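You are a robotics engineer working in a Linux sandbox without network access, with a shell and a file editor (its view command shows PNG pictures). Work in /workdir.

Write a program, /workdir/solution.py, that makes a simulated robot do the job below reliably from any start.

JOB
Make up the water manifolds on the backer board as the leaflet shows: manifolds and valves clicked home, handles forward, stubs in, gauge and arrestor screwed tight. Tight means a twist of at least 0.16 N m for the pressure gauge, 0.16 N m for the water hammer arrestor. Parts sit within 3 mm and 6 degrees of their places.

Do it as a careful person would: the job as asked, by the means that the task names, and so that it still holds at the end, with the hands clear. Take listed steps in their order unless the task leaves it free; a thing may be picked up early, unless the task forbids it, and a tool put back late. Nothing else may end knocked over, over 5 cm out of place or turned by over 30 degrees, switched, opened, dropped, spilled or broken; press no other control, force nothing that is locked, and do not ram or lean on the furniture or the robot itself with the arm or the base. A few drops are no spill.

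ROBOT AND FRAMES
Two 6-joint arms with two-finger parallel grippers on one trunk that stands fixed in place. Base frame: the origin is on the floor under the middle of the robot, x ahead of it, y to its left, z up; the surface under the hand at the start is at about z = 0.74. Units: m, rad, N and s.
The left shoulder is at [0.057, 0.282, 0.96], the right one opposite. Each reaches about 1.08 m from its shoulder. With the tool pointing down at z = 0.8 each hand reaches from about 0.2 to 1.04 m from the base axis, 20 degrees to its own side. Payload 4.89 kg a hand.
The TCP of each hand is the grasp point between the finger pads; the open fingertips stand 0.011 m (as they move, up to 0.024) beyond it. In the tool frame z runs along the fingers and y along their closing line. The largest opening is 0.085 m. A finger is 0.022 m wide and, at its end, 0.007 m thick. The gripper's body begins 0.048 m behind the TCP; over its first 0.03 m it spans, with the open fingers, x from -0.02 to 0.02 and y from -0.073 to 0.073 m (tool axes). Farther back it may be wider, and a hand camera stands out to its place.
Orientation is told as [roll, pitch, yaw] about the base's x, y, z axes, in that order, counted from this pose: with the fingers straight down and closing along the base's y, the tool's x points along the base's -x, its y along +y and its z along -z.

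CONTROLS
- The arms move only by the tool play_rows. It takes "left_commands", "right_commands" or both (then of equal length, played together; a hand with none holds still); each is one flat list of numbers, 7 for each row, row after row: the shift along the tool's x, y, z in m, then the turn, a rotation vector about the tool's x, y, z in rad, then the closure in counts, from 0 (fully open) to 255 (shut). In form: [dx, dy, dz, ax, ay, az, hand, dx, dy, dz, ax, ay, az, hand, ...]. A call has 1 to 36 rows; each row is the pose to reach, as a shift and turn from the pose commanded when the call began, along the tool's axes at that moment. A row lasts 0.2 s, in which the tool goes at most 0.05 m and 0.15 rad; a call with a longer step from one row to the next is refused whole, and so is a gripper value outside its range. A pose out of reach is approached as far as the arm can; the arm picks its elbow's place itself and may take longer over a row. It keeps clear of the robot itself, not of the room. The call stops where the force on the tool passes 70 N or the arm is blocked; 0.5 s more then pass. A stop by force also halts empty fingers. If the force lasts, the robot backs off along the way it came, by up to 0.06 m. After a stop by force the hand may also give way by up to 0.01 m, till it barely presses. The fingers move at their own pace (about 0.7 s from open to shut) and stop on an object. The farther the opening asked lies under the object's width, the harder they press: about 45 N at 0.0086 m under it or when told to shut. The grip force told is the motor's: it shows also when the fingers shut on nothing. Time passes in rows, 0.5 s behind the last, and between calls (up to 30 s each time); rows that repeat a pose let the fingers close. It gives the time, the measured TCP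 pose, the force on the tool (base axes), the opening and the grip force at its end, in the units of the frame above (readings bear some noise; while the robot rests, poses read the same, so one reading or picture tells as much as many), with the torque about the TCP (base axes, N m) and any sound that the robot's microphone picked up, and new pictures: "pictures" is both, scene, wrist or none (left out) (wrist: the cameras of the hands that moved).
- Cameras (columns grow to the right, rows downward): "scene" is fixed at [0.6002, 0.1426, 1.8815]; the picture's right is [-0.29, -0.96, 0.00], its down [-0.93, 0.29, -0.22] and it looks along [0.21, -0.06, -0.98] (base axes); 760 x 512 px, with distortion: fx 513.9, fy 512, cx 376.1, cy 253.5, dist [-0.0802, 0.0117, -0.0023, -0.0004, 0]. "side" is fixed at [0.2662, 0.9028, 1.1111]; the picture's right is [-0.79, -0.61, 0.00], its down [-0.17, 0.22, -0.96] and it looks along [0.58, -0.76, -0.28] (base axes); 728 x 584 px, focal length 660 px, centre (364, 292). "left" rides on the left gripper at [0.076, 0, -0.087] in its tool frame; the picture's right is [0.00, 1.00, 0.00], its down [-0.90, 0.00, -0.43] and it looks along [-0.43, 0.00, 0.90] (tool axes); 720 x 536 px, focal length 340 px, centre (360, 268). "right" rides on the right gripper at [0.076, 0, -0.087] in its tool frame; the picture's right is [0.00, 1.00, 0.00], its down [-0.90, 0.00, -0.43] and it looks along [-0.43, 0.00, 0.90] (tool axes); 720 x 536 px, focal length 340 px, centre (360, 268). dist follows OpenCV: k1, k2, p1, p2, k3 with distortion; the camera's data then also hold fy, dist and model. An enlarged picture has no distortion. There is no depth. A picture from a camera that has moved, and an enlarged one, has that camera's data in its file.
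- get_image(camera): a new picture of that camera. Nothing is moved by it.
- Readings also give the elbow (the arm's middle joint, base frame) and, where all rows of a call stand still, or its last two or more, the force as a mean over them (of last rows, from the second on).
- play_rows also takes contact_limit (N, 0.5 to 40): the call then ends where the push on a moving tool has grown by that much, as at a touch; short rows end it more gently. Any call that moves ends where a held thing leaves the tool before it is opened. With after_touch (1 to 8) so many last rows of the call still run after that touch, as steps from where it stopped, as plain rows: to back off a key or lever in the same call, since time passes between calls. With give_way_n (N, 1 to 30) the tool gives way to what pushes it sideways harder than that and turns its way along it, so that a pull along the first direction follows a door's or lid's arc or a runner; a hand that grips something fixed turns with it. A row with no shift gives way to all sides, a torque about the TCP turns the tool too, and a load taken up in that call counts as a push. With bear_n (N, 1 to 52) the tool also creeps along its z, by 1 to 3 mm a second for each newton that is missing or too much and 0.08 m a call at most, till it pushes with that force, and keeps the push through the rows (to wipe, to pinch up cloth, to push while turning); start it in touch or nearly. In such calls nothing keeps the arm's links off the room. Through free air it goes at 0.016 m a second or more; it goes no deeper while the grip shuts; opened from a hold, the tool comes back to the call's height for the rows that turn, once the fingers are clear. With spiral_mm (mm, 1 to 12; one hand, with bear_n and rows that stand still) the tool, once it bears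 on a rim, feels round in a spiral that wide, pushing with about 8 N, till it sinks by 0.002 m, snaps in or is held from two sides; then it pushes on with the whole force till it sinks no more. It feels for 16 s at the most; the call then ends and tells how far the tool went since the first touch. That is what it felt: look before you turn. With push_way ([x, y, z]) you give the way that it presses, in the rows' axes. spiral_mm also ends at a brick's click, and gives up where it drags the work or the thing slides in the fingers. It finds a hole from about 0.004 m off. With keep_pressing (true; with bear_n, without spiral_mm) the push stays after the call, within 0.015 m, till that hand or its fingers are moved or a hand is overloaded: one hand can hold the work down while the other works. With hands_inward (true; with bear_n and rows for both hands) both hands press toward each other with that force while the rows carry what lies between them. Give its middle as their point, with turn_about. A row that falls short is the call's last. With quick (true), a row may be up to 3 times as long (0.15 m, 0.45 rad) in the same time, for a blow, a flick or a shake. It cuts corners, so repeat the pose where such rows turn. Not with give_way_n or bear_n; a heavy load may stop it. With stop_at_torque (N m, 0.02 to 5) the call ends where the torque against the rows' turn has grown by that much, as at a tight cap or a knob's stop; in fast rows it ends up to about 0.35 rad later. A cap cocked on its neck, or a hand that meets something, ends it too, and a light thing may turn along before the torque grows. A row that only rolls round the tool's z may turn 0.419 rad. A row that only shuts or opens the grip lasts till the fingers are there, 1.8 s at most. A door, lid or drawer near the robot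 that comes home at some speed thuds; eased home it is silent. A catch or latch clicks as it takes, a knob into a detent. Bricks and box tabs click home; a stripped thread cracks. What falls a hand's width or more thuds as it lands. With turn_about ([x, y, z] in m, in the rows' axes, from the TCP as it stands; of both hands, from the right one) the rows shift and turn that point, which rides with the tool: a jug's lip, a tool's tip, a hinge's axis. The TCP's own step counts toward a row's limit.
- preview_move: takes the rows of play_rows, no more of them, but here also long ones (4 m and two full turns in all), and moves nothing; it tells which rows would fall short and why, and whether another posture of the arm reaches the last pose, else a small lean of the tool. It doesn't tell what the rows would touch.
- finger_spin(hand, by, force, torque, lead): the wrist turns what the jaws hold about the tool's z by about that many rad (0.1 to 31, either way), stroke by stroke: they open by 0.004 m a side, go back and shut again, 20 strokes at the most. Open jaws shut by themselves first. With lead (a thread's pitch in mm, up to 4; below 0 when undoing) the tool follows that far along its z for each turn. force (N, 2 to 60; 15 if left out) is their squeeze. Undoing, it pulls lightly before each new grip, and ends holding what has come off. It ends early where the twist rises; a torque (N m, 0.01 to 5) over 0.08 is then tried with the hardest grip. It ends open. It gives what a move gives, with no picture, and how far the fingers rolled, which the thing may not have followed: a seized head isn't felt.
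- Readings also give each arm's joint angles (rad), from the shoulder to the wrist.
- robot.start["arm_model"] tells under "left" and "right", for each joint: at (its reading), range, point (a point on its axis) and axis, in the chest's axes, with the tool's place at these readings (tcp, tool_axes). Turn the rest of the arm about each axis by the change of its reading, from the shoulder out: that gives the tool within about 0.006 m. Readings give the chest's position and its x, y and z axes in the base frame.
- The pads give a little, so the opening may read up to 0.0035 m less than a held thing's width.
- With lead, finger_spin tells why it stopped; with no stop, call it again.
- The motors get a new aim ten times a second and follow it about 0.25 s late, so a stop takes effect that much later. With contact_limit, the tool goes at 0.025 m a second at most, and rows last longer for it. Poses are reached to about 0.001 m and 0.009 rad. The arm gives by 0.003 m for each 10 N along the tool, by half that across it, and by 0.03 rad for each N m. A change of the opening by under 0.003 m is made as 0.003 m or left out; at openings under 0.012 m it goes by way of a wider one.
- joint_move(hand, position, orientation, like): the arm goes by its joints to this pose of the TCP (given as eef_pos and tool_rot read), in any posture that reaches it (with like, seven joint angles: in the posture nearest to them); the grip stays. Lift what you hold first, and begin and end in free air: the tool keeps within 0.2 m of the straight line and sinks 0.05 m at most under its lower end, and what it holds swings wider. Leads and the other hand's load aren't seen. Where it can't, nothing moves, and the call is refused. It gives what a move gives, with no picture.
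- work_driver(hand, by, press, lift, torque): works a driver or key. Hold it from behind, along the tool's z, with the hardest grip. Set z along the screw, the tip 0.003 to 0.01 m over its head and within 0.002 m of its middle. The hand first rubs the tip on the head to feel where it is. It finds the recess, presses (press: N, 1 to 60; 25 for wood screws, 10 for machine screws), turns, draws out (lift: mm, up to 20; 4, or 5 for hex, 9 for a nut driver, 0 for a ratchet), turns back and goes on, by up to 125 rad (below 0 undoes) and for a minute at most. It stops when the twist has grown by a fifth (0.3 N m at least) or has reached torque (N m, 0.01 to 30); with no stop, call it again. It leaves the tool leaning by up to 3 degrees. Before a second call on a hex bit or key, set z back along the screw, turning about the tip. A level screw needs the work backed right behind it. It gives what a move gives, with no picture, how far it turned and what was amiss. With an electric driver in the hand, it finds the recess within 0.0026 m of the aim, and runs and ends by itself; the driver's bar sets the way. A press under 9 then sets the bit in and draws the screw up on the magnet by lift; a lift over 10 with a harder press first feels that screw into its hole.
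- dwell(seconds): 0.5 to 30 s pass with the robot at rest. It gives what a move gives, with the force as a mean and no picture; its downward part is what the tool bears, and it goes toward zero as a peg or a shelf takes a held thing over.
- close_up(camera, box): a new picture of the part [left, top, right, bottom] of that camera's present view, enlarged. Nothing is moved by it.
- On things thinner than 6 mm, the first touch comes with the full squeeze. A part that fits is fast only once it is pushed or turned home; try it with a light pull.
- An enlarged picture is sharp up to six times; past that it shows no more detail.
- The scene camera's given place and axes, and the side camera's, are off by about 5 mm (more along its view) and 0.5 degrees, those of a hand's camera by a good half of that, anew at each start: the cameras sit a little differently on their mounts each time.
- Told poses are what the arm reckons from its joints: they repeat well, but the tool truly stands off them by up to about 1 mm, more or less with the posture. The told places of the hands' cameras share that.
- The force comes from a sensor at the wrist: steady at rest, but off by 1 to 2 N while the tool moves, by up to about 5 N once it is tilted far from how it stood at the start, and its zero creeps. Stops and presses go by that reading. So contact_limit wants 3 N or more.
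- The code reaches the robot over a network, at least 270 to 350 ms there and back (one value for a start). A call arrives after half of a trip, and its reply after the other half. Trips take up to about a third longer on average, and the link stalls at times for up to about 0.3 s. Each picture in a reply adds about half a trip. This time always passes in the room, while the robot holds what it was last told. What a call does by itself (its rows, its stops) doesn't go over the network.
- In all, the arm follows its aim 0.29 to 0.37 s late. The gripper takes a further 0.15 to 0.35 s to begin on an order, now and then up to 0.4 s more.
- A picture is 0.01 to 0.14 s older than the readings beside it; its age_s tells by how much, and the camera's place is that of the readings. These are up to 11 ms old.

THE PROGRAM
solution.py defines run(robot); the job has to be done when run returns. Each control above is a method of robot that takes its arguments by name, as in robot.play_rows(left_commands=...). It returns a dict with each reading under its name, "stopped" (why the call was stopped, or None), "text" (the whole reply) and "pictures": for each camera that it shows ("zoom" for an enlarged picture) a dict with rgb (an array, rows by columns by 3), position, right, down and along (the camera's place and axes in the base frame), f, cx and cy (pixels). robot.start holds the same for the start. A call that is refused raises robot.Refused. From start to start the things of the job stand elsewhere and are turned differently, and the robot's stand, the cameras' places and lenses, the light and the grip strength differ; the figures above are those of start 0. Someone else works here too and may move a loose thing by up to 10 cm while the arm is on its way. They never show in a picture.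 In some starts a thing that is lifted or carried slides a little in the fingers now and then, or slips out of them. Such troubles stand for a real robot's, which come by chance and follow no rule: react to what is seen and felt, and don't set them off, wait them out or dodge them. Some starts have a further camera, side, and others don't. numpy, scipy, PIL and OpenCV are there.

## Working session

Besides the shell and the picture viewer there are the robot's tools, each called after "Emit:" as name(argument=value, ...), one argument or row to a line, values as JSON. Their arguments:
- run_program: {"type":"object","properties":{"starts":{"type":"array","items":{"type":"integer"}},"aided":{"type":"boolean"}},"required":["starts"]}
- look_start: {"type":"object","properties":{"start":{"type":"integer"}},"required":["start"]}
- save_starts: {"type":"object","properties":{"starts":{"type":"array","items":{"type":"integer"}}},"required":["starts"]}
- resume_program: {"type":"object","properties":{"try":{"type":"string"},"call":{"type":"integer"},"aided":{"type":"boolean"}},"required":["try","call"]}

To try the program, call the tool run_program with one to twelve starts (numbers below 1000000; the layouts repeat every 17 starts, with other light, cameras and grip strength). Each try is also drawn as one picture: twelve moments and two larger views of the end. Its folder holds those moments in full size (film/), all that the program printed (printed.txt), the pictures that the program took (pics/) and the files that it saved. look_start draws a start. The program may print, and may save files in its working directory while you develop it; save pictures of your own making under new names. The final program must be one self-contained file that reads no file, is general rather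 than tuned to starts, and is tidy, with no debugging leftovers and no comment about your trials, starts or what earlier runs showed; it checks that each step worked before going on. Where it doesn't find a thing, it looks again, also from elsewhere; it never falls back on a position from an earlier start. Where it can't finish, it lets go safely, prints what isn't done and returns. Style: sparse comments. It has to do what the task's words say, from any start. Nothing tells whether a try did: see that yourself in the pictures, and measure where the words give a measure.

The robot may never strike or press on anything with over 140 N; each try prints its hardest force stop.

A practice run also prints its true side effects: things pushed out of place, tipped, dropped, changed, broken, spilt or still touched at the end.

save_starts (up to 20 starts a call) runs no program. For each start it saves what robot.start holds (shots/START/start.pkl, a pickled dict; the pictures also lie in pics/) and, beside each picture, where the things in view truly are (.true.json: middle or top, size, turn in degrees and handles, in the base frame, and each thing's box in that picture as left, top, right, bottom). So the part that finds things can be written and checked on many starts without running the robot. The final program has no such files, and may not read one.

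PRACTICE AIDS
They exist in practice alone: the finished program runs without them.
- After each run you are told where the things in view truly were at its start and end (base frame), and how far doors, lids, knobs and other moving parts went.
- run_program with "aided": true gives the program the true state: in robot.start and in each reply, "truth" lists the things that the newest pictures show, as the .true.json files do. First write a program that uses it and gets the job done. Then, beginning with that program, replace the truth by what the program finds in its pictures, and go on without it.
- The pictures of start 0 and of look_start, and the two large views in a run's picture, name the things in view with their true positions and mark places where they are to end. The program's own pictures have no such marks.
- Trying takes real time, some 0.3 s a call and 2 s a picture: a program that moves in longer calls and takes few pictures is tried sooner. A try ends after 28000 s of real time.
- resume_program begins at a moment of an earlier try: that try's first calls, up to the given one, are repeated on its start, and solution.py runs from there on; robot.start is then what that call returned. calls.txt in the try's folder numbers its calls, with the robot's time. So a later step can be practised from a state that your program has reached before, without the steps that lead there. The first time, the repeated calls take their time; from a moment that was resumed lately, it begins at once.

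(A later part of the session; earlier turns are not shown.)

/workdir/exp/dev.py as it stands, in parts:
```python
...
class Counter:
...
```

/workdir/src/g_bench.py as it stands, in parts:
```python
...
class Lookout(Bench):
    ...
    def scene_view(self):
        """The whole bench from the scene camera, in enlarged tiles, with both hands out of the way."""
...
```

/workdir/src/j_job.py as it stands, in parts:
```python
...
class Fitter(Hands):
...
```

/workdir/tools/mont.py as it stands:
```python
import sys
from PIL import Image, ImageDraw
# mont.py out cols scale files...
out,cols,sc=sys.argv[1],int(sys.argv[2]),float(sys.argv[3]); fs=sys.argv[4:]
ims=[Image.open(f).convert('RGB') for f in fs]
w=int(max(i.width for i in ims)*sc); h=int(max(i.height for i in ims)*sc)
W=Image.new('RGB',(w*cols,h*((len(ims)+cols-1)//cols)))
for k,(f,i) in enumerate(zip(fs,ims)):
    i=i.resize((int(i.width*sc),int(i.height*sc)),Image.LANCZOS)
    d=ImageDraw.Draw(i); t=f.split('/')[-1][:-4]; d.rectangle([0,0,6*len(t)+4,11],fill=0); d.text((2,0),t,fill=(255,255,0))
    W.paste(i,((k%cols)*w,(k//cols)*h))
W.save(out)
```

```bash
cd /workdir; grep -v -E "^[0-9]+ (spot|host|in hand|sight|over)" runs/015_start5/printed.txt | cut -c1-170 | head -150
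```

```text
6 survey [] [1]
41 calibrate left [697.12  44.35 740.14] [ 1.25 -0.75  0.35] [ 0.04 -0.04  0.25] [0.93 0.93 0.94 0.92 0.93] 
66 calibrate right [695.03  43.3  739.91] [ 1.11  1.9  -3.25] [0.38 0.06 0.41] [0.9  0.91 0.93 0.89 0.91] 
66 move cold manifold left 0.2564 1.481 [831.33  78.38 767.91] final 
86 grip 26 [-1.23  0.28  1.81] 
109 entered [-0.13  0.03  0.98] [-0.21  0.01 10.63] 
   > play_rows ['heard: snap']
112 bear 24 [ 0.17 -0.47 -0.32] [-2.28  0.14 21.64] 
119 SEATED cold manifold True 0.8447 [-0.28  0.86 -1.81] [-0.55  0.37  0.09] [7]
119 move hot manifold right 1.104 0.6724 [ 997.21 -341.76  752.94] [ 710.27 -306.13  753.1 ] 
138 grip 26 [-0.13  0.5   0.81] 
149 stand -2.409 [0.8 0.2 1.6] 
154 move hot manifold right 5.25 30.37 [ 792.01 -262.98  752.77] [ 724. -323.  740.] 
166 grip 15.7 [0.9  0.41 0.23] 
181 stand -0.03656 [ 0.6  0.5 -0.1] 
186 move hot manifold right 0.1258 0.7217 [ 813.43 -324.03  768.1 ] final 
200 grip 26 [-0.54  0.22  0.45] 
220 entered [ 0.57 -0.06  1.52] [-2.32 -1.36 12.76] 
   > play_rows ['heard: snap']
223 bear 24 [ 0.07 -0.56  0.52] [-6.25 -4.36 22.68] 
232 SEATED hot manifold True 0.8609 [-0.1  -0.1  -0.92] [-0.61 -0.38 -0.17] [19]
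232 move water hammer arrestor left 3.196 30.06 [895.37 326.84 754.03] [813. 457. 740.] 
250 grip 28 [-0.29 -1.38  0.52] 
252 SETBACK there is no free way for the left hand 
265 stand -2.532 [-0.8 -0.5  2. ] 
275 survey [] [22]
275 move water hammer arrestor left 0.01888 0.5271 [812.49 456.05 782.01] final 
293 grip 27.7 [ 0.32 -0.58  0.65] 
310 entered [-0.08  0.12  4.59] [-1.29  0.76  6.44] 
   > finger_spin ['fingers rolled: 16.005', 'strokes: 7']
   > finger_spin ['fingers rolled: 2.566', 'strokes: 4', 'stopped: the twist at the wrist rose to the torque asked for']
408 SEATED water hammer arrestor True 0.8541 [-0.11  0.16 -1.24] [ 0.02 -0.03  0.  ] [28]
408 move pressure gauge right 1.603 29.84 [913.5   87.83 761.09] [ 793. -263.  740.] 
427 grip 42.8 [-0.27 -1.17  0.75] 
433 SETBACK the pressure gauge sits badly in the hand 
442 stand 0.6415 [-0.3 -0.1  0.8] 
451 survey [] [32]
451 move pressure gauge right 0.00803 0.2917 [ 793.56 -262.64  761.18] final 
470 grip 42 [ 1.    0.64 -0.01] 
   > play_rows ['stopped in row 5 (right hand): the held thing left the tool; the commanded pose is now the measured one']
474 SETBACK the right hand did not get there (stopped in row 5 (right hand): the held thing left the tool; the commanded pose is now the measured one) 
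480 survey [] [34]
480 SETBACK no pressure gauge is found that the hands can take 
480 survey [] [35]
480 SETBACK no pressure gauge is found that the hands can take 
480 survey [] [36]
480 SETBACK no pressure gauge is found that the hands can take 
480 survey [] [37]
480 SETBACK no pressure gauge is found that the hands can take 
480 survey [] [38]
480 SETBACK no pressure gauge is found that the hands can take 
480 survey [] [39]
480 SETBACK no pressure gauge is found that the hands can take 
480 survey [] [40]
480 SETBACK no pressure gauge is found that the hands can take 
480 survey [] [41]
480 SETBACK no pressure gauge is found that the hands can take 
480 survey [] [42]
480 SETBACK no pressure gauge is found that the hands can take 
480 survey [] [43]
480 SETBACK no pressure gauge is found that the hands can take 
480 survey [] [44]
480 SETBACK no pressure gauge is found that the hands can take 
480 survey [] [45]
480 SETBACK no pressure gauge is found that the hands can take 
480 survey [] [46]
480 move cold valve left 3.675 30.85 [542.66 266.26 754.54] [809.25 463.5  772.05] 
572 grip 26 [ 0.12 -1.83  1.83] 
586 stand 0.7506 [ 0.4 -2.   1. ] 
591 move cold valve left 0.09481 0.5987 [813.8  457.97 773.33] final 
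603 grip 26.9 [-0.05 -1.16  1.38] 
624 entered [ 0.23 -0.15  0.68] [-3.64  0.88 11.73] 
624  yaw [-0.03  0.18  0.08] 
628 bear 24 [ 0.25 -0.17  0.69] [-6.36  1.76 22.21] 
628  yaw [-0.01  0.06  0.04] 
632 bear 32 [ 0.37 -0.3   0.58] [-8.44  2.39 30.49] 
632  yaw [ 0.01 -0.01  0.05] 
635 bear 38 [ 0.67 -1.11 -5.  ] [-6.6   1.19 33.64] 
644 SEATED cold valve False 0.8037 [-0.04  0.05  0.99] [ 0.12 -0.1   0.36] [58]
644 move cold valve left 3.757 30.64 [681.32 488.7  754.54] [689.25 503.5  772.05] 
657 grip 25.5 [ 0.29 -0.74  1.59] 
672 stand 0.7262 [ 0.4 -0.2  0.9] 
676 move cold valve left 0.07786 0.1668 [693.41 497.22 773.45] final 
689 grip 26 [ 0.46 -0.79  1.39] 
711 entered [ 0.28 -0.26  0.62] [-2.66  1.28 11.66] 
711  yaw [-0.07  0.39 -0.13] 
715 bear 24 [ 0.15 -0.18  0.84] [-5.36  2.29 22.13] 
715  yaw [-0.06  0.34 -0.05] 
718 bear 32 [ 0.28 -0.37  0.33] [-5.71  3.06 29.56] 
718  yaw [0.16 0.45 0.91] 
722 bear 38 [ 0.33 -0.56 -1.09] [-6.34  3.57 35.37] 
731 SEATED cold valve False 0.8424 [-0.84 -0.62  0.97] [ 0.02 -0.06  7.2 ] [70]
731 move cold valve left 3.844 30.6 [645.53 366.27 754.54] [649.25 343.5  772.05] 
744 grip 25.5 [ 0.52 -1.01  1.25] 
756 stand 0.8892 [ 0.1 -0.2  2.1] 
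761 move cold valve left 0.09496 0.624 [653.78 338.44 773.22] final 
773 grip 26.9 [-0.23 -0.75  1.4 ] 
795 entered [ 0.17 -0.49  0.84] [-2.29  0.59 11.38] 
795  yaw [ 0.04 -0.04  0.1 ] 
799 bear 24 [ 0.26 -0.47  0.88] [-4.65  1.82 21.85] 
799  yaw [ 0.05 -0.04  0.06] 
802 bear 32 [ 0.36 -0.48  0.8 ] [-6.94  2.94 30.11] 
802  yaw [0.12 0.13 0.07] 
806 bear 38 [ 1.15 -1.1  -5.56] [-6.04  1.76 33.14] 
815 SEATED cold valve False 0.8062 [-0.12 -0.05  1.05] [ 0.07 -0.1   1.01] [82]
815 move cold valve right 3.966 30.68 [545.98 134.41 754.49] [659.5  333.25 772.05] 
834 grip 25.5 [-0.68 -1.2   0.63] 
852 stand -0.5056 [ 0.  -1.1  1.4] 
857 move cold valve left 0.05463 0.3277 [652.72 336.77 771.52] final 
874 grip 26 [ 0.39 -0.4   1.93] 
893 entered [ 0.66 -0.36  6.29] [-0.53  0.26  8.68] 
893  yaw [0.   0.42 0.76] 
   > play_rows ['heard: snap']
897 bear 24 [ 1.23 -0.3   0.56] [-1.15  0.85 19.46] 
897  yaw [0.28 0.78 1.74] 
905 SEATED cold valve True 0.8101 [ 0.55 -0.65  1.17] [0.25 0.82 1.76] [93]
905 move hot valve left 3.626 30.54 [781.85 325.6  754.53] [774.94 329.76 772.05] 
918 grip 25.5 [ 0.11 -2.58  1.48] 
   > play_rows ['stopped in row 5 (left hand): the held thing left the tool; the commanded pose is now the measured one']
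920 SETBACK the hot valve slipped out 
924 survey [] [95]
924 move hot valve left 3.624 30.45 [778.06 317.3  754.52] [774.94 329.76 772.05] 
945 grip 26 [ 0.31 -2.73  1.49] 
958 stand 0.9863 [0.5 0.9 1.1] 
963 move hot valve left 0.08144 0.2548 [772.92 335.87 773.65] final 
975 grip 26.9 [-0.4  -0.56  0.99] 
993 entered [-0.35  0.34  6.34] [-1.34 -1.22  7.71] 
993  yaw [-0.49 -0.37 -0.14] 
997 bear 24 [-0.18  0.54  4.2 ] [-3.04 -0.57 20.16] 
997  yaw [-0.66 -0.18 -0.35] 
   > play_rows ['heard: snap']
1000 bear 32 [-0.07  0.56  0.08] [-5.16 -0.7  27.67] 
1000  yaw [-0.58  0.19 -0.04] 
1009 SEATED hot valve True 0.8389 [ 0.08 -0.07  0.23] [-0.5   0.01 -0.  ] [107]
1009 move hot valve left 3.733 30.29 [916.49 221.34 754.55] [814.94 344.24 772.05] 
1021 grip 26 [-0.23 -2.68  2.58] 
   > play_rows ['stopped in row 14 (left hand): the held thing left the tool; the commanded pose is now the measured one']
1026 SETBACK the hot valve slipped out 
1031 survey [] [109]
1031 move hot valve left 3.545 31.21 [897.71 286.99 761.33] [820.24 335.06 772.05] 
1053 grip 26 [ 0.21 -0.22  1.77] 
1068 stand 1.117 [0.  0.4 1.2] 
1073 move hot valve left 0.03494 0.3567 [813.65 335.94 773.72] final 
1084 grip 26.9 [-0.35 -0.71  1.61] 
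1102 entered [ 0.35 -0.59  6.85] [-2.24  0.6   8.47] 
1102  yaw [-0.06  0.3   0.18] 
1106 bear 24 [ 0.82 -0.17  5.21] [-2.93  0.59 20.67] 
1106  yaw [-0.12  0.69  0.34] 
   > play_rows ['heard: snap']
1109 bear 32 [ 1.25 -0.52  0.45] [-3.68  0.26 27.43] 
```

View /workdir/runs/015_start5/film.png

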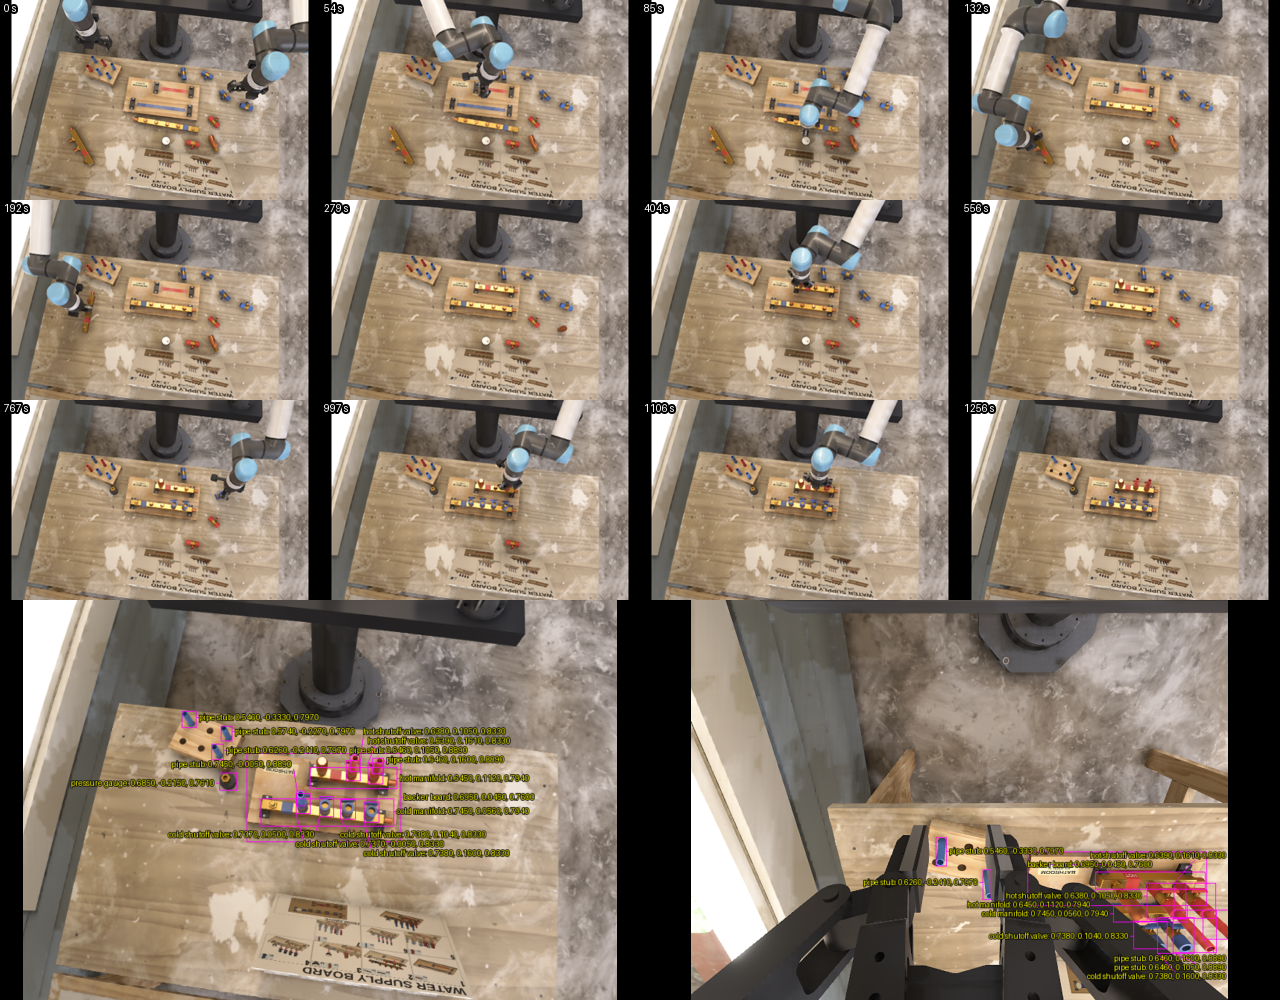

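```bash
cd /workdir; grep -E "sight (cold|hot) valve|SEATED (cold|hot) valve" runs/015_start5/printed.txt | cut -c1-120; ls runs/015_start5 | head -20; ls runs/015_start5/pics | wc -l;  ls runs/015_start5/pics | sed -n 100,130p
```

```text
564 sight cold valve 0.9161 [ 1.15 -0.86  0.14] 0.7175 [47]
591 sight cold valve 0.9149 [0.8  0.97 1.28] 0.6364 [49]
596 sight cold valve 0.8378 [-1.33 -2.05 -0.18] 0.6918 [50]
644 SEATED cold valve False 0.8037 [-0.04  0.05  0.99] [ 0.12 -0.1   0.36] [58]
649 sight cold valve 0.9237 [0.9  0.08 0.33] 0.2943 [59]
676 sight cold valve 0.8997 [0.41 0.22 1.4 ] 0.4214 [61]
681 sight cold valve 0.869 [-1.2  -1.22 -0.21] 0.3649 [62]
731 SEATED cold valve False 0.8424 [-0.84 -0.62  0.97] [ 0.02 -0.06  7.2 ] [70]
736 sight cold valve 0.9249 [ 0.34 -0.63  0.32] 0.3726 [71]
761 sight cold valve 0.9082 [0.78 1.44 1.17] 0.6533 [73]
765 sight cold valve 0.8319 [-1.47 -1.95 -0.12] 0.7655 [74]
815 SEATED cold valve False 0.8062 [-0.12 -0.05  1.05] [ 0.07 -0.1   1.01] [82]
827 sight cold valve 0.8984 [ 0.14 -1.18 -0.17] 0.2391 [83]
857 sight cold valve 0.8773 [-0.28 -0.23 -0.53] 0.494 [85]
866 sight cold valve 0.8366 [2.15 1.36 0.28] 0.2058 [86]
905 SEATED cold valve True 0.8101 [ 0.55 -0.65  1.17] [0.25 0.82 1.76] [93]
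910 sight hot valve 0.9147 [0.49 0.19 0.34] 0.1013 [94]
937 sight hot valve 0.8363 [0.11 0.43 0.04] 0.2775 [96]
963 sight hot valve 0.907 [-0.08 -1.13  1.6 ] 0.8344 [98]
967 sight hot valve 0.8215 [-1.15  0.35 -0.33] 0.3415 [99]
1009 SEATED hot valve True 0.8389 [ 0.08 -0.07  0.23] [-0.5   0.01 -0.  ] [107]
1013 sight hot valve 0.866 [0.08 0.85 0.01] 0.2397 [108]
1045 sight hot valve 0.9387 [ 1.02  1.91 -0.24] 0.5769 [110]
1073 sight hot valve 0.8483 [ 0.65 -1.06  1.67] 0.6946 [112]
1076 sight hot valve 0.9324 [-1.35  0.11 -0.4 ] 0.8273 [113]
1119 SEATED hot valve True 0.8672 [ 0.39 -0.64  1.11] [0.37 1.34 0.66] [121]
calls.txt
film
film.png
pics
printed.txt
solution.py
v001.jpg
v002.jpg
v003.jpg
v004.jpg
v005.jpg
v006.jpg
v007.jpg
v008.jpg
v009.jpg
v010.jpg
v011.jpg
v012.jpg
v013.jpg
v014.jpg
546
170_zoom.png
172_zoom.json
172_zoom.png
185_zoom.json
185_zoom.png
188_zoom.json
188_zoom.png
196_zoom.json
196_zoom.png
202_zoom.json
202_zoom.png
205_zoom.json
205_zoom.png
206_zoom.json
206_zoom.png
207_zoom.json
207_zoom.png
208_zoom.json
208_zoom.png
209_zoom.json
209_zoom.png
210_zoom.json
210_zoom.png
211_zoom.json
211_zoom.png
212_zoom.json
212_zoom.png
213_zoom.json
213_zoom.png
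215_zoom.json
215_zoom.png
```

```bash
cd /workdir; grep -v -E "^[0-9]+ (spot|host|in hand|sight|over| yaw)" runs/015_start3/printed.txt | cut -c1-170 | uniq | head -130
```

```text
6 survey [] [1]
40 calibrate left [762.39 -16.36 740.05] [ 3.19 -0.47 -3.5 ] [-0.07  0.09  0.18] [0.86 0.9  0.91 0.88 0.92] 
65 calibrate right [762.35 -16.57 740.01] [-0.97  1.28  1.52] [ 0.22 -0.02  0.1 ] [0.9  0.91 0.93 0.9  0.93] 
65 move cold manifold right 2.497 15.3 [953.25 -36.03 767.73] final 
81 grip 15.6 [-0.88  0.3  -0.25] 
97 entered [ 0.25 -0.    0.98] [-1.32 -0.69 12.94] 
   > play_rows ['heard: snap']
100 bear 24 [-0.35 -0.   -0.12] [-5.59 -3.24 22.7 ] 
110 SEATED cold manifold True 0.8726 [ 0.09  0.1  -0.09] [ 0.12 -0.66  0.02] [7]
110 move hot manifold right 1.896 15.47 [ 997.29 -383.65  752.94] [ 771.08 -421.28  753.1 ] 
123 grip 26 [-0.7   0.13 -0.02] 
142 stand -0.6736 [ 0.4 -0.3  1.4] 
147 move hot manifold right 4.898 45.38 [ 721.72 -500.37  752.07] [ 697.97 -414.03  740.  ] 
160 grip 15.6 [-2.47  3.18 -0.11] 
173 stand 1.482 [-0.6  0.2  0.4] 
178 move hot manifold right 0.668 0.5895 [ 721.22 -499.48  767.95] final 
191 grip 26 [-0.27  0.03  0.63] 
210 entered [0.45 1.2  0.73] [-1.18  0.2  11.84] 
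   > play_rows ['heard: snap']
213 bear 24 [ 0.25  1.   -0.27] [-4.86 -0.42 22.04] 
224 SEATED hot manifold True 0.8593 [-0.48  0.51 -1.21] [ 0.52 -0.38  0.02] [19]
224 SETBACK no water hammer arrestor is found that the hands can take 
229 survey [] [20]
229 SETBACK no water hammer arrestor is found that the hands can take 
229 survey [] [21]
229 SETBACK no water hammer arrestor is found that the hands can take 
229 survey [] [22]
229 SETBACK no water hammer arrestor is found that the hands can take 
229 survey [] [23]
229 SETBACK no water hammer arrestor is found that the hands can take 
229 survey [] [24]
229 SETBACK no water hammer arrestor is found that the hands can take 
229 survey [] [25]
229 SETBACK no water hammer arrestor is found that the hands can take 
229 survey [] [26]
229 SETBACK no water hammer arrestor is found that the hands can take 
229 survey [] [27]
229 SETBACK no water hammer arrestor is found that the hands can take 
229 survey [] [28]
229 SETBACK no water hammer arrestor is found that the hands can take 
229 survey [] [29]
229 SETBACK no water hammer arrestor is found that the hands can take 
229 survey [] [30]
229 SETBACK no water hammer arrestor is found that the hands can take 
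229 survey [] [31]
229 SETBACK no water hammer arrestor is found that the hands can take 
229 survey [] [32]
229 SETBACK no water hammer arrestor is found that the hands can take 
229 survey [] [33]
229 move pressure gauge left 0.9116 15.15 [756.66 387.81 760.99] [ 681. -320.  740.] 
307 grip 42 [0.02 0.65 1.11] 
323 stand 0.7834 [ 0.1 -0.5  1. ] 
328 move pressure gauge right 0.006451 0.1214 [ 681.43 -321.1   761.27] final 
346 grip 42.8 [-0.23 -0.28  0.6 ] 
362 entered [-0.61 -0.63  5.83] [-1.16 -0.36  6.46] 
   > finger_spin ['fingers rolled: 15.184', 'strokes: 6']
   > finger_spin ['fingers rolled: 3.56', 'strokes: 4', 'stopped: the twist at the wrist rose to the torque asked for']
470 SEATED pressure gauge True 0.9489 [-0.15 -0.64  0.35] [0.02 0.1  0.  ] [42]
470 move cold valve left 3.621 30.49 [782.27 281.08 754.46] [784.75 273.5  772.05] 
488 grip 24.8 [-0.04 -1.84 -0.26] 
501 stand 0.1266 [0. 0. 2.] 
506 move cold valve left 0.06195 0.2063 [782.07 279.42 772.5 ] final 
518 grip 26.8 [-0.07 -0.63  0.47] 
535 entered [0.71 0.12 6.42] [-1.55  0.69  9.75] 
538 bear 24 [ 1.25 -0.21  4.64] [-3.6   1.67 21.58] 
   > play_rows ['heard: snap']
542 bear 32 [ 1.25 -0.21 -2.22] [-5.01  3.32 27.73] 
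553 SEATED cold valve True 0.8458 [ 0.75 -0.07  0.41] [0.11 0.61 0.18] [54]
553 move cold valve left 3.625 30.81 [622.87 305.64 754.49] [762.94 272.76 772.05] 
565 grip 25.2 [ 0.48 -2.32  1.42] 
578 stand -0.09168 [0.7 0.1 1.4] 
583 move cold valve left 0.0839 0.5152 [762.37 279.59 772.21] final 
595 grip 26.8 [ 0.25 -0.14  0.35] 
   > play_rows ['stopped in row 5 (left hand): the held thing left the tool; the commanded pose is now the measured one']
597 SETBACK the cold valve slipped out 
601 survey [] [59]
601 move cold valve left 3.675 30.9 [636.86 409.45 754.49] [761.   287.5  772.05] 
621 grip 26.8 [-0.53  0.27  4.53] 
635 stand -0.02776 [0.3 0.2 1.8] 
640 move cold valve left 0.07525 0.351 [762.74 280.54 772.07] final 
644  wide 0.6975 [-2.01  0.    0.14] [64]
653 SETBACK the cold valve has something in the way 
656 survey ['cold valve'] [65]
669 sweep [0.76 0.28 0.  ] [] [66]
669 move cold valve left 0.1346 0.4637 [788.72 247.36 771.92] final 
676  wide 0.7109 [-6.9  11.11  0.05] [68]
676 move cold valve left 0.09122 0.2038 [781.81 258.46 771.97] final 
686 move cold valve left 0.07172 0.3389 [778.32 257.61 771.23] final 
697 grip 26.8 [ 0.02 -0.39  0.38] 
716 entered [0.64 0.06 5.89] [-2.23  0.67  8.92] 
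   > play_rows ['heard: snap']
719 bear 24 [ 0.65 -0.04  0.39] [-4.12  1.78 19.96] 
728 SEATED cold valve True 0.8372 [0.57 0.32 0.35] [ 0.09  0.11 -0.57] [77]
728 move cold valve left 3.729 30.82 [917.32 337.85 754.47] [802.94 272.76 772.05] 
744 grip 25.2 [-0.53  1.32  1.62] 
758 stand 6.387 [ 0.8 -0.3  1.6] 
759 SETBACK something lies where the cold valve was to stand 
768 stand 2.33 [0.5 0.5 1.9] 
777 survey ['cold valve'] [81]
777 move cold valve left 0.07548 0.281 [761.7  399.49 772.54] final 
796 grip 26 [-0.06 -0.41  0.5 ] 
814 entered [-0.02  0.87  7.8 ] [-2.13  2.75  8.37] 
   > play_rows ['heard: snap']
817 bear 24 [-0.19  0.9   2.65] [-4.67  3.81 20.46] 
827 SEATED cold valve True 0.8605 [-0.49  1.1   2.74] [-0.02  0.19  0.07] [89]
827 SETBACK no cold valve is found that the hands can take 
832 survey ['cold valve'] [90]
832 SETBACK no cold valve is found that the hands can take 
832 survey ['cold valve'] [91]
832 SETBACK no cold valve is found that the hands can take 
832 survey ['cold valve'] [92]
832 SETBACK no cold valve is found that the hands can take 
832 survey ['cold valve'] [93]
832 SETBACK no cold valve is found that the hands can take 
832 survey ['cold valve'] [94]
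832 SETBACK no cold valve is found that the hands can take 
832 survey ['cold valve'] [95]
832 SETBACK no cold valve is found that the hands can take 
832 survey ['cold valve'] [96]
832 SETBACK no cold valve is found that the hands can take 
832 survey ['cold valve'] [97]
832 SETBACK no cold valve is found that the hands can take 
832 survey ['cold valve'] [98]
832 SETBACK no cold valve is found that the hands can take 
832 survey ['cold valve'] [99]
832 SETBACK no cold valve is found that the hands can take 
832 survey ['cold valve'] [100]
832 SETBACK no cold valve is found that the hands can take 
832 survey ['cold valve'] [101]
832 SETBACK no cold valve is found that the hands can take 
```

```bash
cd /workdir; R=runs/015_start5; python tools/mont.py tmp/m.png 3 0.7 $R/v047.jpg $R/v059.jpg $R/v071.jpg $R/v083.jpg $R/v094.jpg $R/v108.jpg; grep -n close_up $R/calls.txt | awk 'NR>60 && NR<75'; cat tools/util.py
```

```text
181:181 461.5 s close_up
190:190 480.6 s close_up
191:191 481.1 s close_up
192:192 481.7 s close_up
193:193 482.2 s close_up
194:194 482.7 s close_up
195:195 483.2 s close_up
196:196 483.8 s close_up
197:197 484.3 s close_up
198:198 484.9 s close_up
199:199 492.9 s close_up
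200:200 493.4 s close_up
201:201 493.9 s close_up
202:202 494.4 s close_up
import json, numpy as np, cv2
from PIL import Image
def load(f):
    d=json.load(open(f[:-4]+'.json'))
    d={k:(np.array(v) if isinstance(v,list) else v) for k,v in d.items()}
    d['rgb']=np.array(Image.open(f).convert('RGB')); return d
def ray(p,u,v): 
    return p['right']*(u-p['cx'])/p['f']+p['down']*(v-p['cy'])/p['f']+p['along']
def onz(p,u,v,z):
    r=ray(p,u,v); return p['position']+r*(z-p['position'][2])/r[2]
def onplane(p,u,v,P,n):
    r=ray(p,u,v); return p['position']+r*((np.array(P)-p['position'])@n)/(r@n)
```

View /workdir/tmp/m.png

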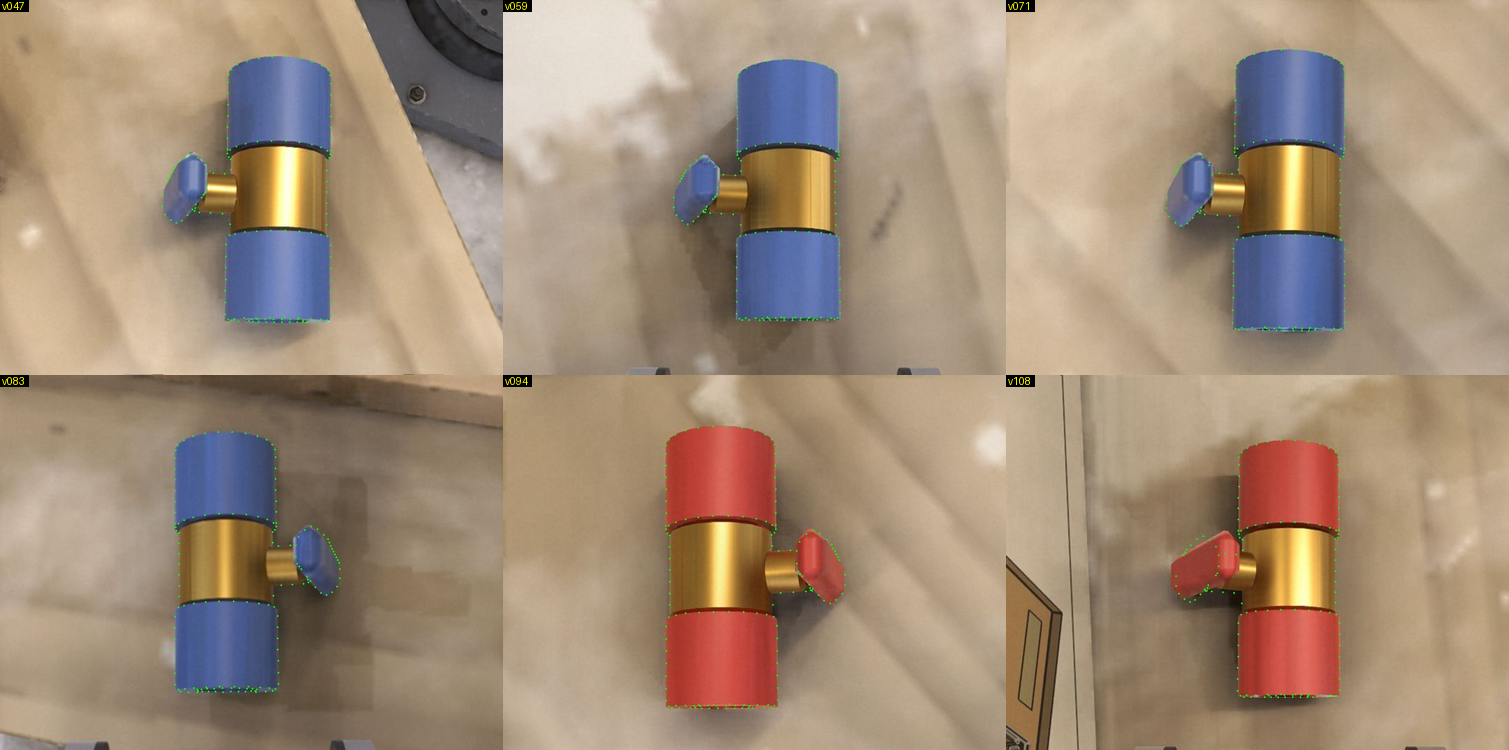

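```bash
cd /workdir; R=runs/015_start5; python tools/mont.py tmp/m.png 4 0.55 $R/v049.jpg $R/v050.jpg $R/v058.jpg $R/v082.jpg $R/v085.jpg $R/v086.jpg $R/v093.jpg $R/v107.jpg $R/v098.jpg $R/v099.jpg $R/v112.jpg $R/v113.jpg
```

```text
(no output)
```

View /workdir/tmp/m.png

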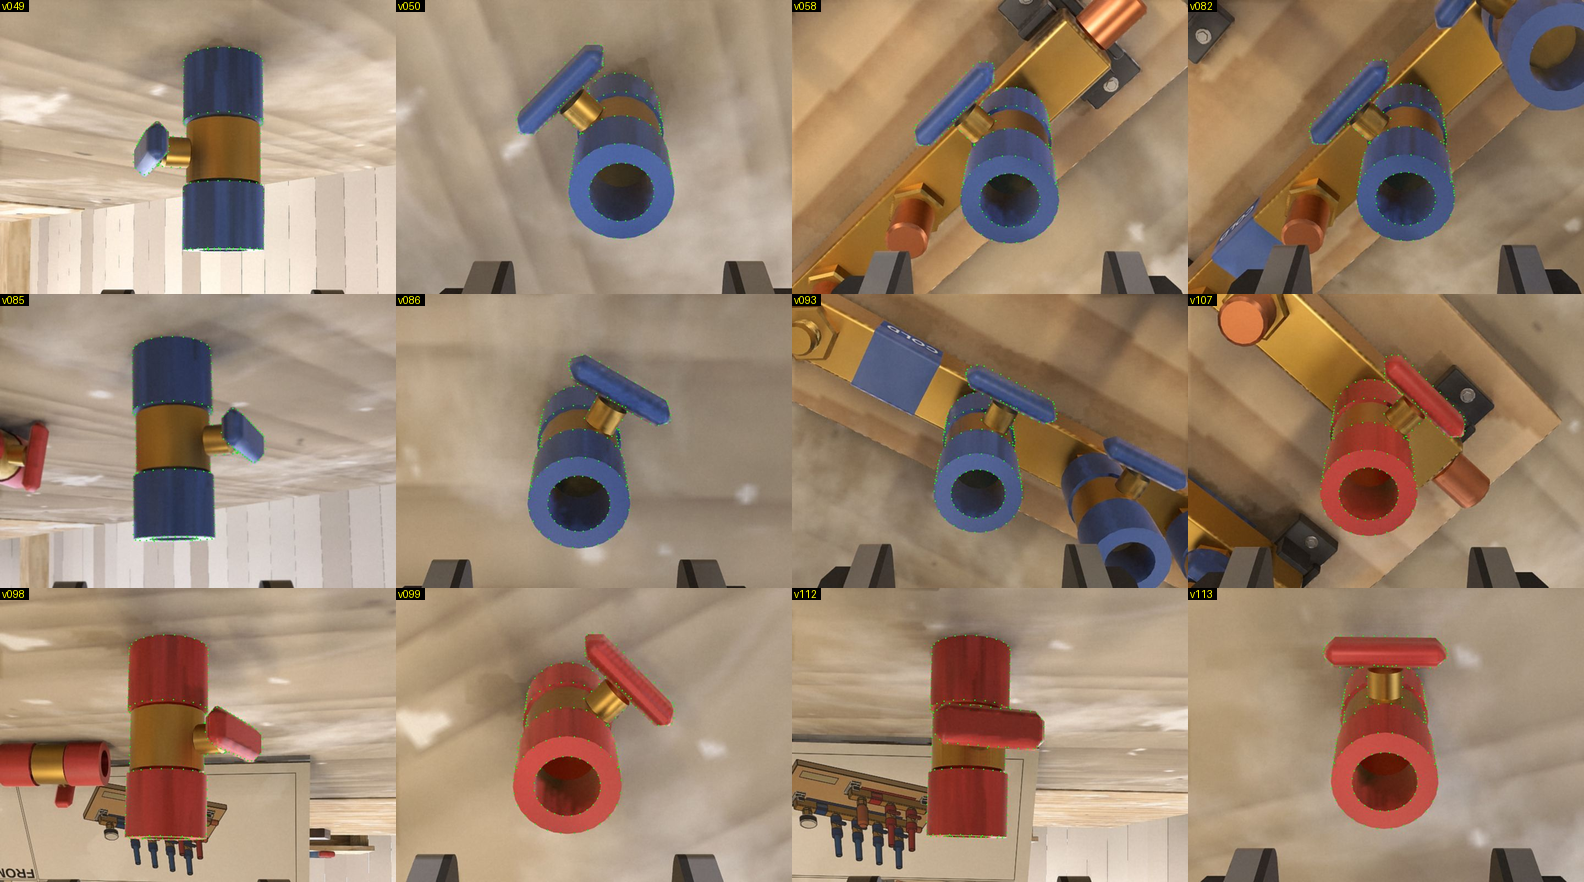

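```bash
cd /workdir; R=runs/015_start3; grep -n -E "spot" $R/printed.txt | cut -c1-220 | uniq -f1 | head -30; sed -n '/^597/,/^697/p' $R/printed.txt | cut -c1-200; python - <<'EOF'
import cv2
for n in (1,59):
    im=cv2.imread(f'runs/015_start3/v{n:03d}.jpg'); print(im.shape)
a=cv2.imread('runs/015_start3/v001.jpg'); b=cv2.imread('runs/015_start3/v059.jpg')
cv2.imwrite('tmp/m.png',cv2.resize(b,None,fx=0.8,fy=0.8,interpolation=cv2.INTER_AREA))
EOF
```

```text
1:6 spot cold manifold 1 ([914.29 103.33 740.78] 0.8466) 
2:6 spot hot manifold 1 ([ 941.68 -455.95  752.27] 0.915) 
3:6 spot cold valve 4 ([626.78 299.18 753.48] 0.8537) ([786.5  275.12 753.42] 0.8523) ([912.35 343.69 753.4 ] 0.8086) ([643.73 413.26 753.44] 0.7798) 
4:6 spot hot valve 2 ([812.36 503.33 753.38] 0.8619) ([945.   206.15 753.44] 0.7813) 
5:6 spot water hammer arrestor 1 ([1018.74  337.14  754.34] 0.842) 
6:6 spot pressure gauge 1 ([757.11 388.38 739.99] 0.9226) 
7:6 spot cold stub 4 ([ 870.29 -287.95  796.97] 0.9068) ([ 876.45 -342.6   796.97] 0.8873) ([ 816.83 -293.8   796.97] 0.8868) ([ 829.04 -403.23  796.99] 0.8752) 
8:6 spot hot stub 2 ([ 882.72 -397.74  797.  ] 0.8587) ([ 823.14 -348.94  796.99] 0.8362) 
130:601 spot cold valve 1 ([ 809.47 -104.21  752.18] 0.5297) 
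142:656 spot cold valve 1 
144:669 spot cold valve 1 ([781.98 250.64 771.89] 0.8234) 
175:777 spot cold valve 1 
597 SETBACK the cold valve slipped out 
601 spot cold valve 1 ([ 809.47 -104.21  752.18] 0.5297) 
601 survey [] [59]
601 move cold valve left 3.675 30.9 [636.86 409.45 754.49] [761.   287.5  772.05] 
613 sight cold valve 0.8041 [-4.    1.28 -0.97] 2.38 [60]
621 grip 26.8 [-0.53  0.27  4.53] 
629 in hand cold valve 0.8268 [-0.91 -0.37  0.01] [-10.34  -2.9   -5.31] [61]
635 stand -0.02776 [0.3 0.2 1.8] 
640 sight cold valve 0.8078 [1.74 0.54 0.02] 1.389 [62]
640 move cold valve left 0.07525 0.351 [762.74 280.54 772.07] final 
644 sight cold valve 0.6975 [-2.01  0.    0.14] 0.653 [63]
644  wide 0.6975 [-2.01  0.    0.14] [64]
653 SETBACK the cold valve has something in the way 
656 spot cold valve 1 
656 survey ['cold valve'] [65]
669 spot cold valve 1 ([781.98 250.64 771.89] 0.8234) 
669 sweep [0.76 0.28 0.  ] [] [66]
669 move cold valve left 0.1346 0.4637 [788.72 247.36 771.92] final 
676 sight cold valve 0.6401 [-0.3   0.25  0.16] 0.5325 [67]
676  wide 0.7109 [-6.9  11.11  0.05] [68]
676 move cold valve left 0.09122 0.2038 [781.81 258.46 771.97] final 
686 sight cold valve 0.8302 [-3.49 -0.85 -0.74] 25.08 [69]
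686 move cold valve left 0.07172 0.3389 [778.32 257.61 771.23] final 
689 sight cold valve 0.8172 [-0.05  0.04  0.24] 0.7174 [70]
697 grip 26.8 [ 0.02 -0.39  0.38] 
(1773, 1756, 3)
(1773, 1756, 3)
```

View /workdir/tmp/m.png

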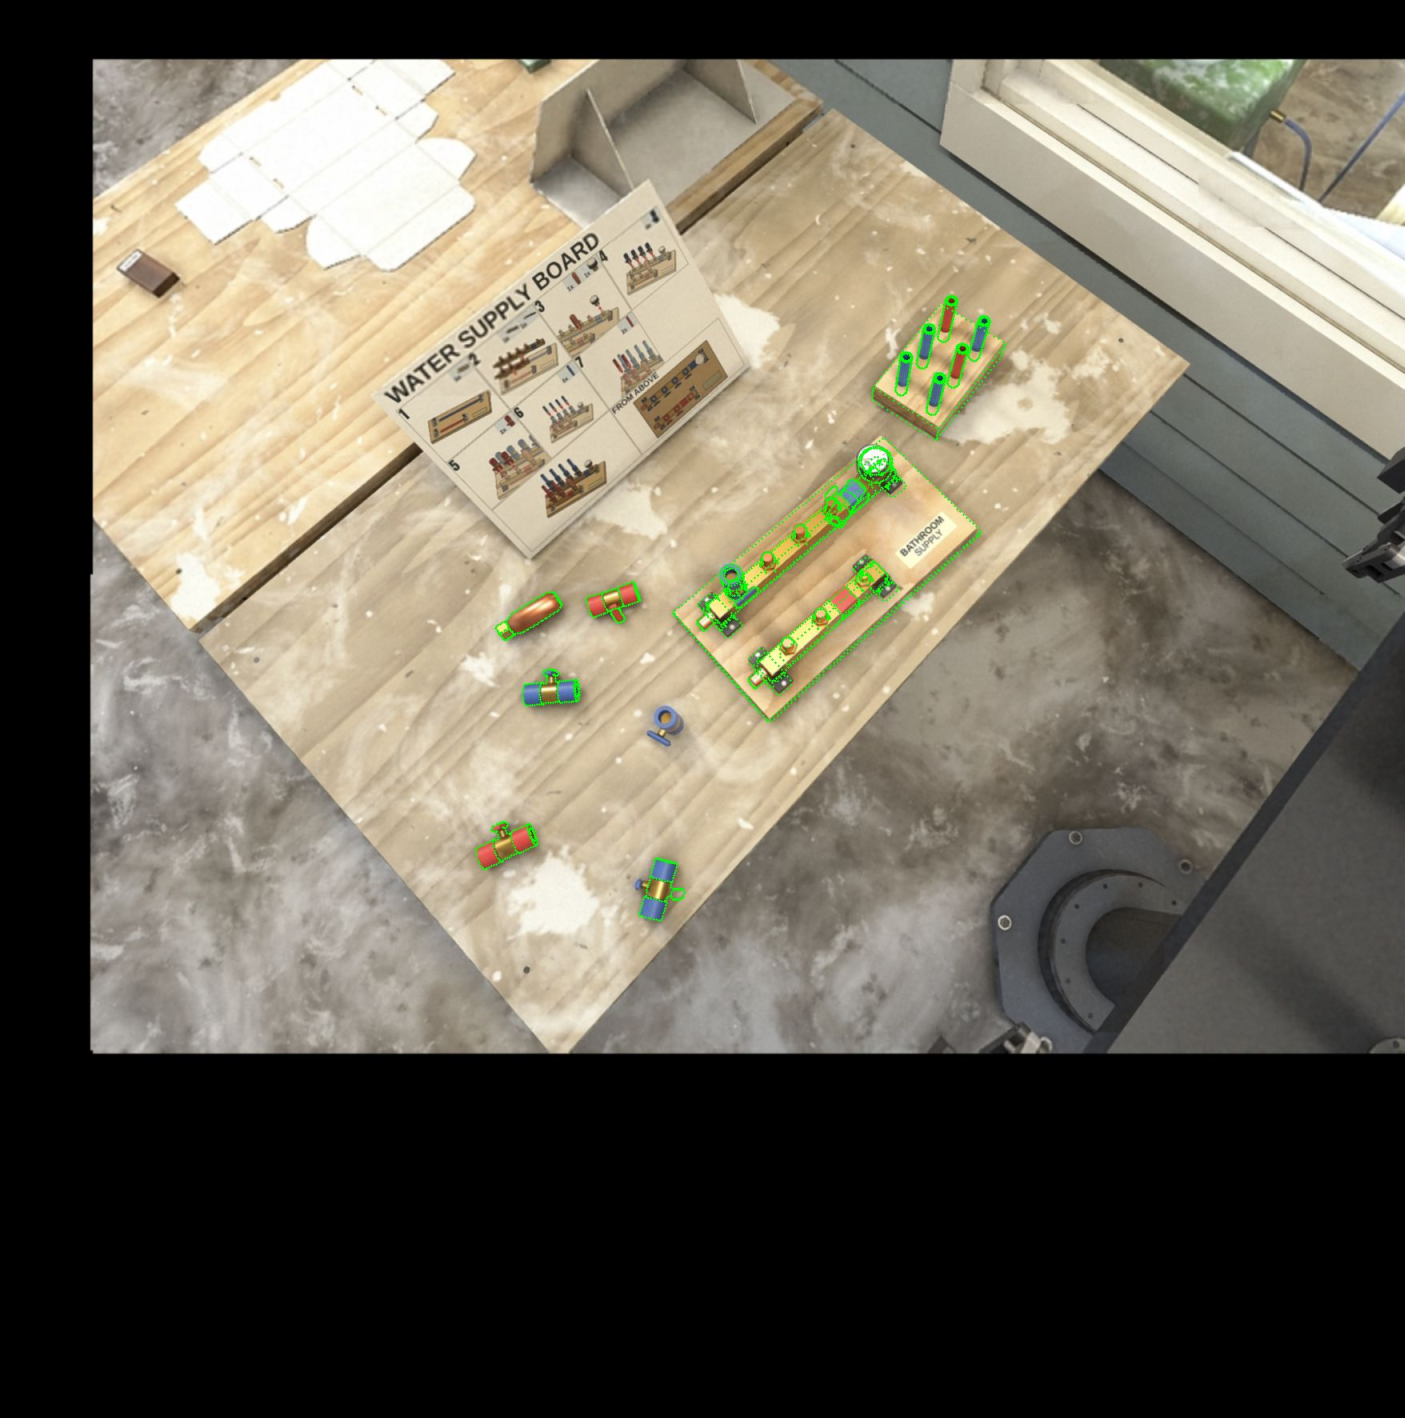

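```bash
cd /workdir
cat tools/fake.py tools/dbg.py tools/truth.py; ls shots | tr '\n' ' '
cat > exp/s1.py <<'EOF'


def run(robot):
    r=Counter(robot); b=Fitter(r); pics=[]
    e=b.enlarge
    def enl(*a,**k):
        p=e(*a,**k); pics.append(('tile',p)); return p
    b.enlarge=enl
    b.scene_view()
    pickle.dump({'pics':pics},open('log.pkl','wb'))
EOF
./mk exp/s1.py; mkdir -p keep; for s in 3 5; do cp -r runs/015_start$s/pics keep/015_$s; done; du -sh keep; df -h . | tail -1
```

```text
import pickle
class Replay:
    """serves recorded close-ups; kinematic arms"""
    class Refused(Exception): pass
    def __init__(s,start,pics=()):
        s.start=start; s.pics=list(pics); s.state={k:v for k,v in start.items() if k not in('pictures','arm_model')}; s.t=0
    def close_up(s,camera,box): return {'pictures':{'zoom':s.pics.pop(0)}}
    def play_rows(s,**kw):
        for h in('left','right'):
            if h+'_commands' in kw:
                rows=np.array(kw[h+'_commands']).reshape(-1,7); assert len(rows)<=36
                D=shift(rows[:,:3])@spin(rows[:,3:6]); st=inv(np.concatenate([np.eye(4)[None],D[:-1]]))@D
                assert norm(st[:,:3,3],axis=1).max()<.05 and norm(rotvec(st),axis=1).max()<.15
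                T=pose(Rotation.from_euler('xyz',s.state[h+'_tool_rot']).as_matrix(),s.state[h+'_eef_pos'])@DOWN@D[-1]
                s.state[h+'_eef_pos']=T[:3,3]; s.state[h+'_tool_rot']=Rotation.from_matrix((T@DOWN)[:3,:3]).as_euler('xyz')
                s.state[h+'_width']=.085*(1-rows[-1,6]/255); s.t+=.2*len(rows)+.9
        return dict(s.state)
def overlay(view,items,scale=1.0,blockers=()):
    im=cv2.resize(np.clip(view.levels[0],0,255).astype(np.uint8),None,fx=scale,fy=scale,interpolation=cv2.INTER_AREA)
    for shape,T in items:
        at=outline(shape,T,view,blockers,2000)[0]
        for u,v in ((view.project(at)+.5)*scale-.5).round().astype(int): cv2.circle(im,(int(u),int(v)),0 if view.pixel(at[0])/scale>0.0005 else 1,(0,255,0),-1)
    return im
def sheet(ims,cols,name='tmp/a.png'):
    h=max(i.shape[0] for i in ims); w=max(i.shape[1] for i in ims)
    W=np.zeros((h*((len(ims)+cols-1)//cols),w*cols,3),np.uint8)
    for k,i in enumerate(ims): W[k//cols*h:k//cols*h+i.shape[0],k%cols*w:k%cols*w+i.shape[1]]=i
    cv2.imwrite(name,W[...,::-1])
np.set_printoptions(precision=2,suppress=True,linewidth=160)
import json,pickle,numpy as np
def things(i):
    th={}
    for c in ['scene','left','right','side']:
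        try: t=json.load(open(f'/workdir/shots/{i}/pics/000_{c}.true.json'))['things']
        except: continue
        for x in t: th[(x['name'],tuple(x['centre']))]=x
    return list(th.values())
def start(i): return pickle.load(open(f'/workdir/shots/{i}/start.pkl','rb'))
0 1 10 11 12 13 14 15 16 2 3 4 5 6 7 8 9 385M	keep
/dev/vda        252G  3.1G   79G   4% /
```

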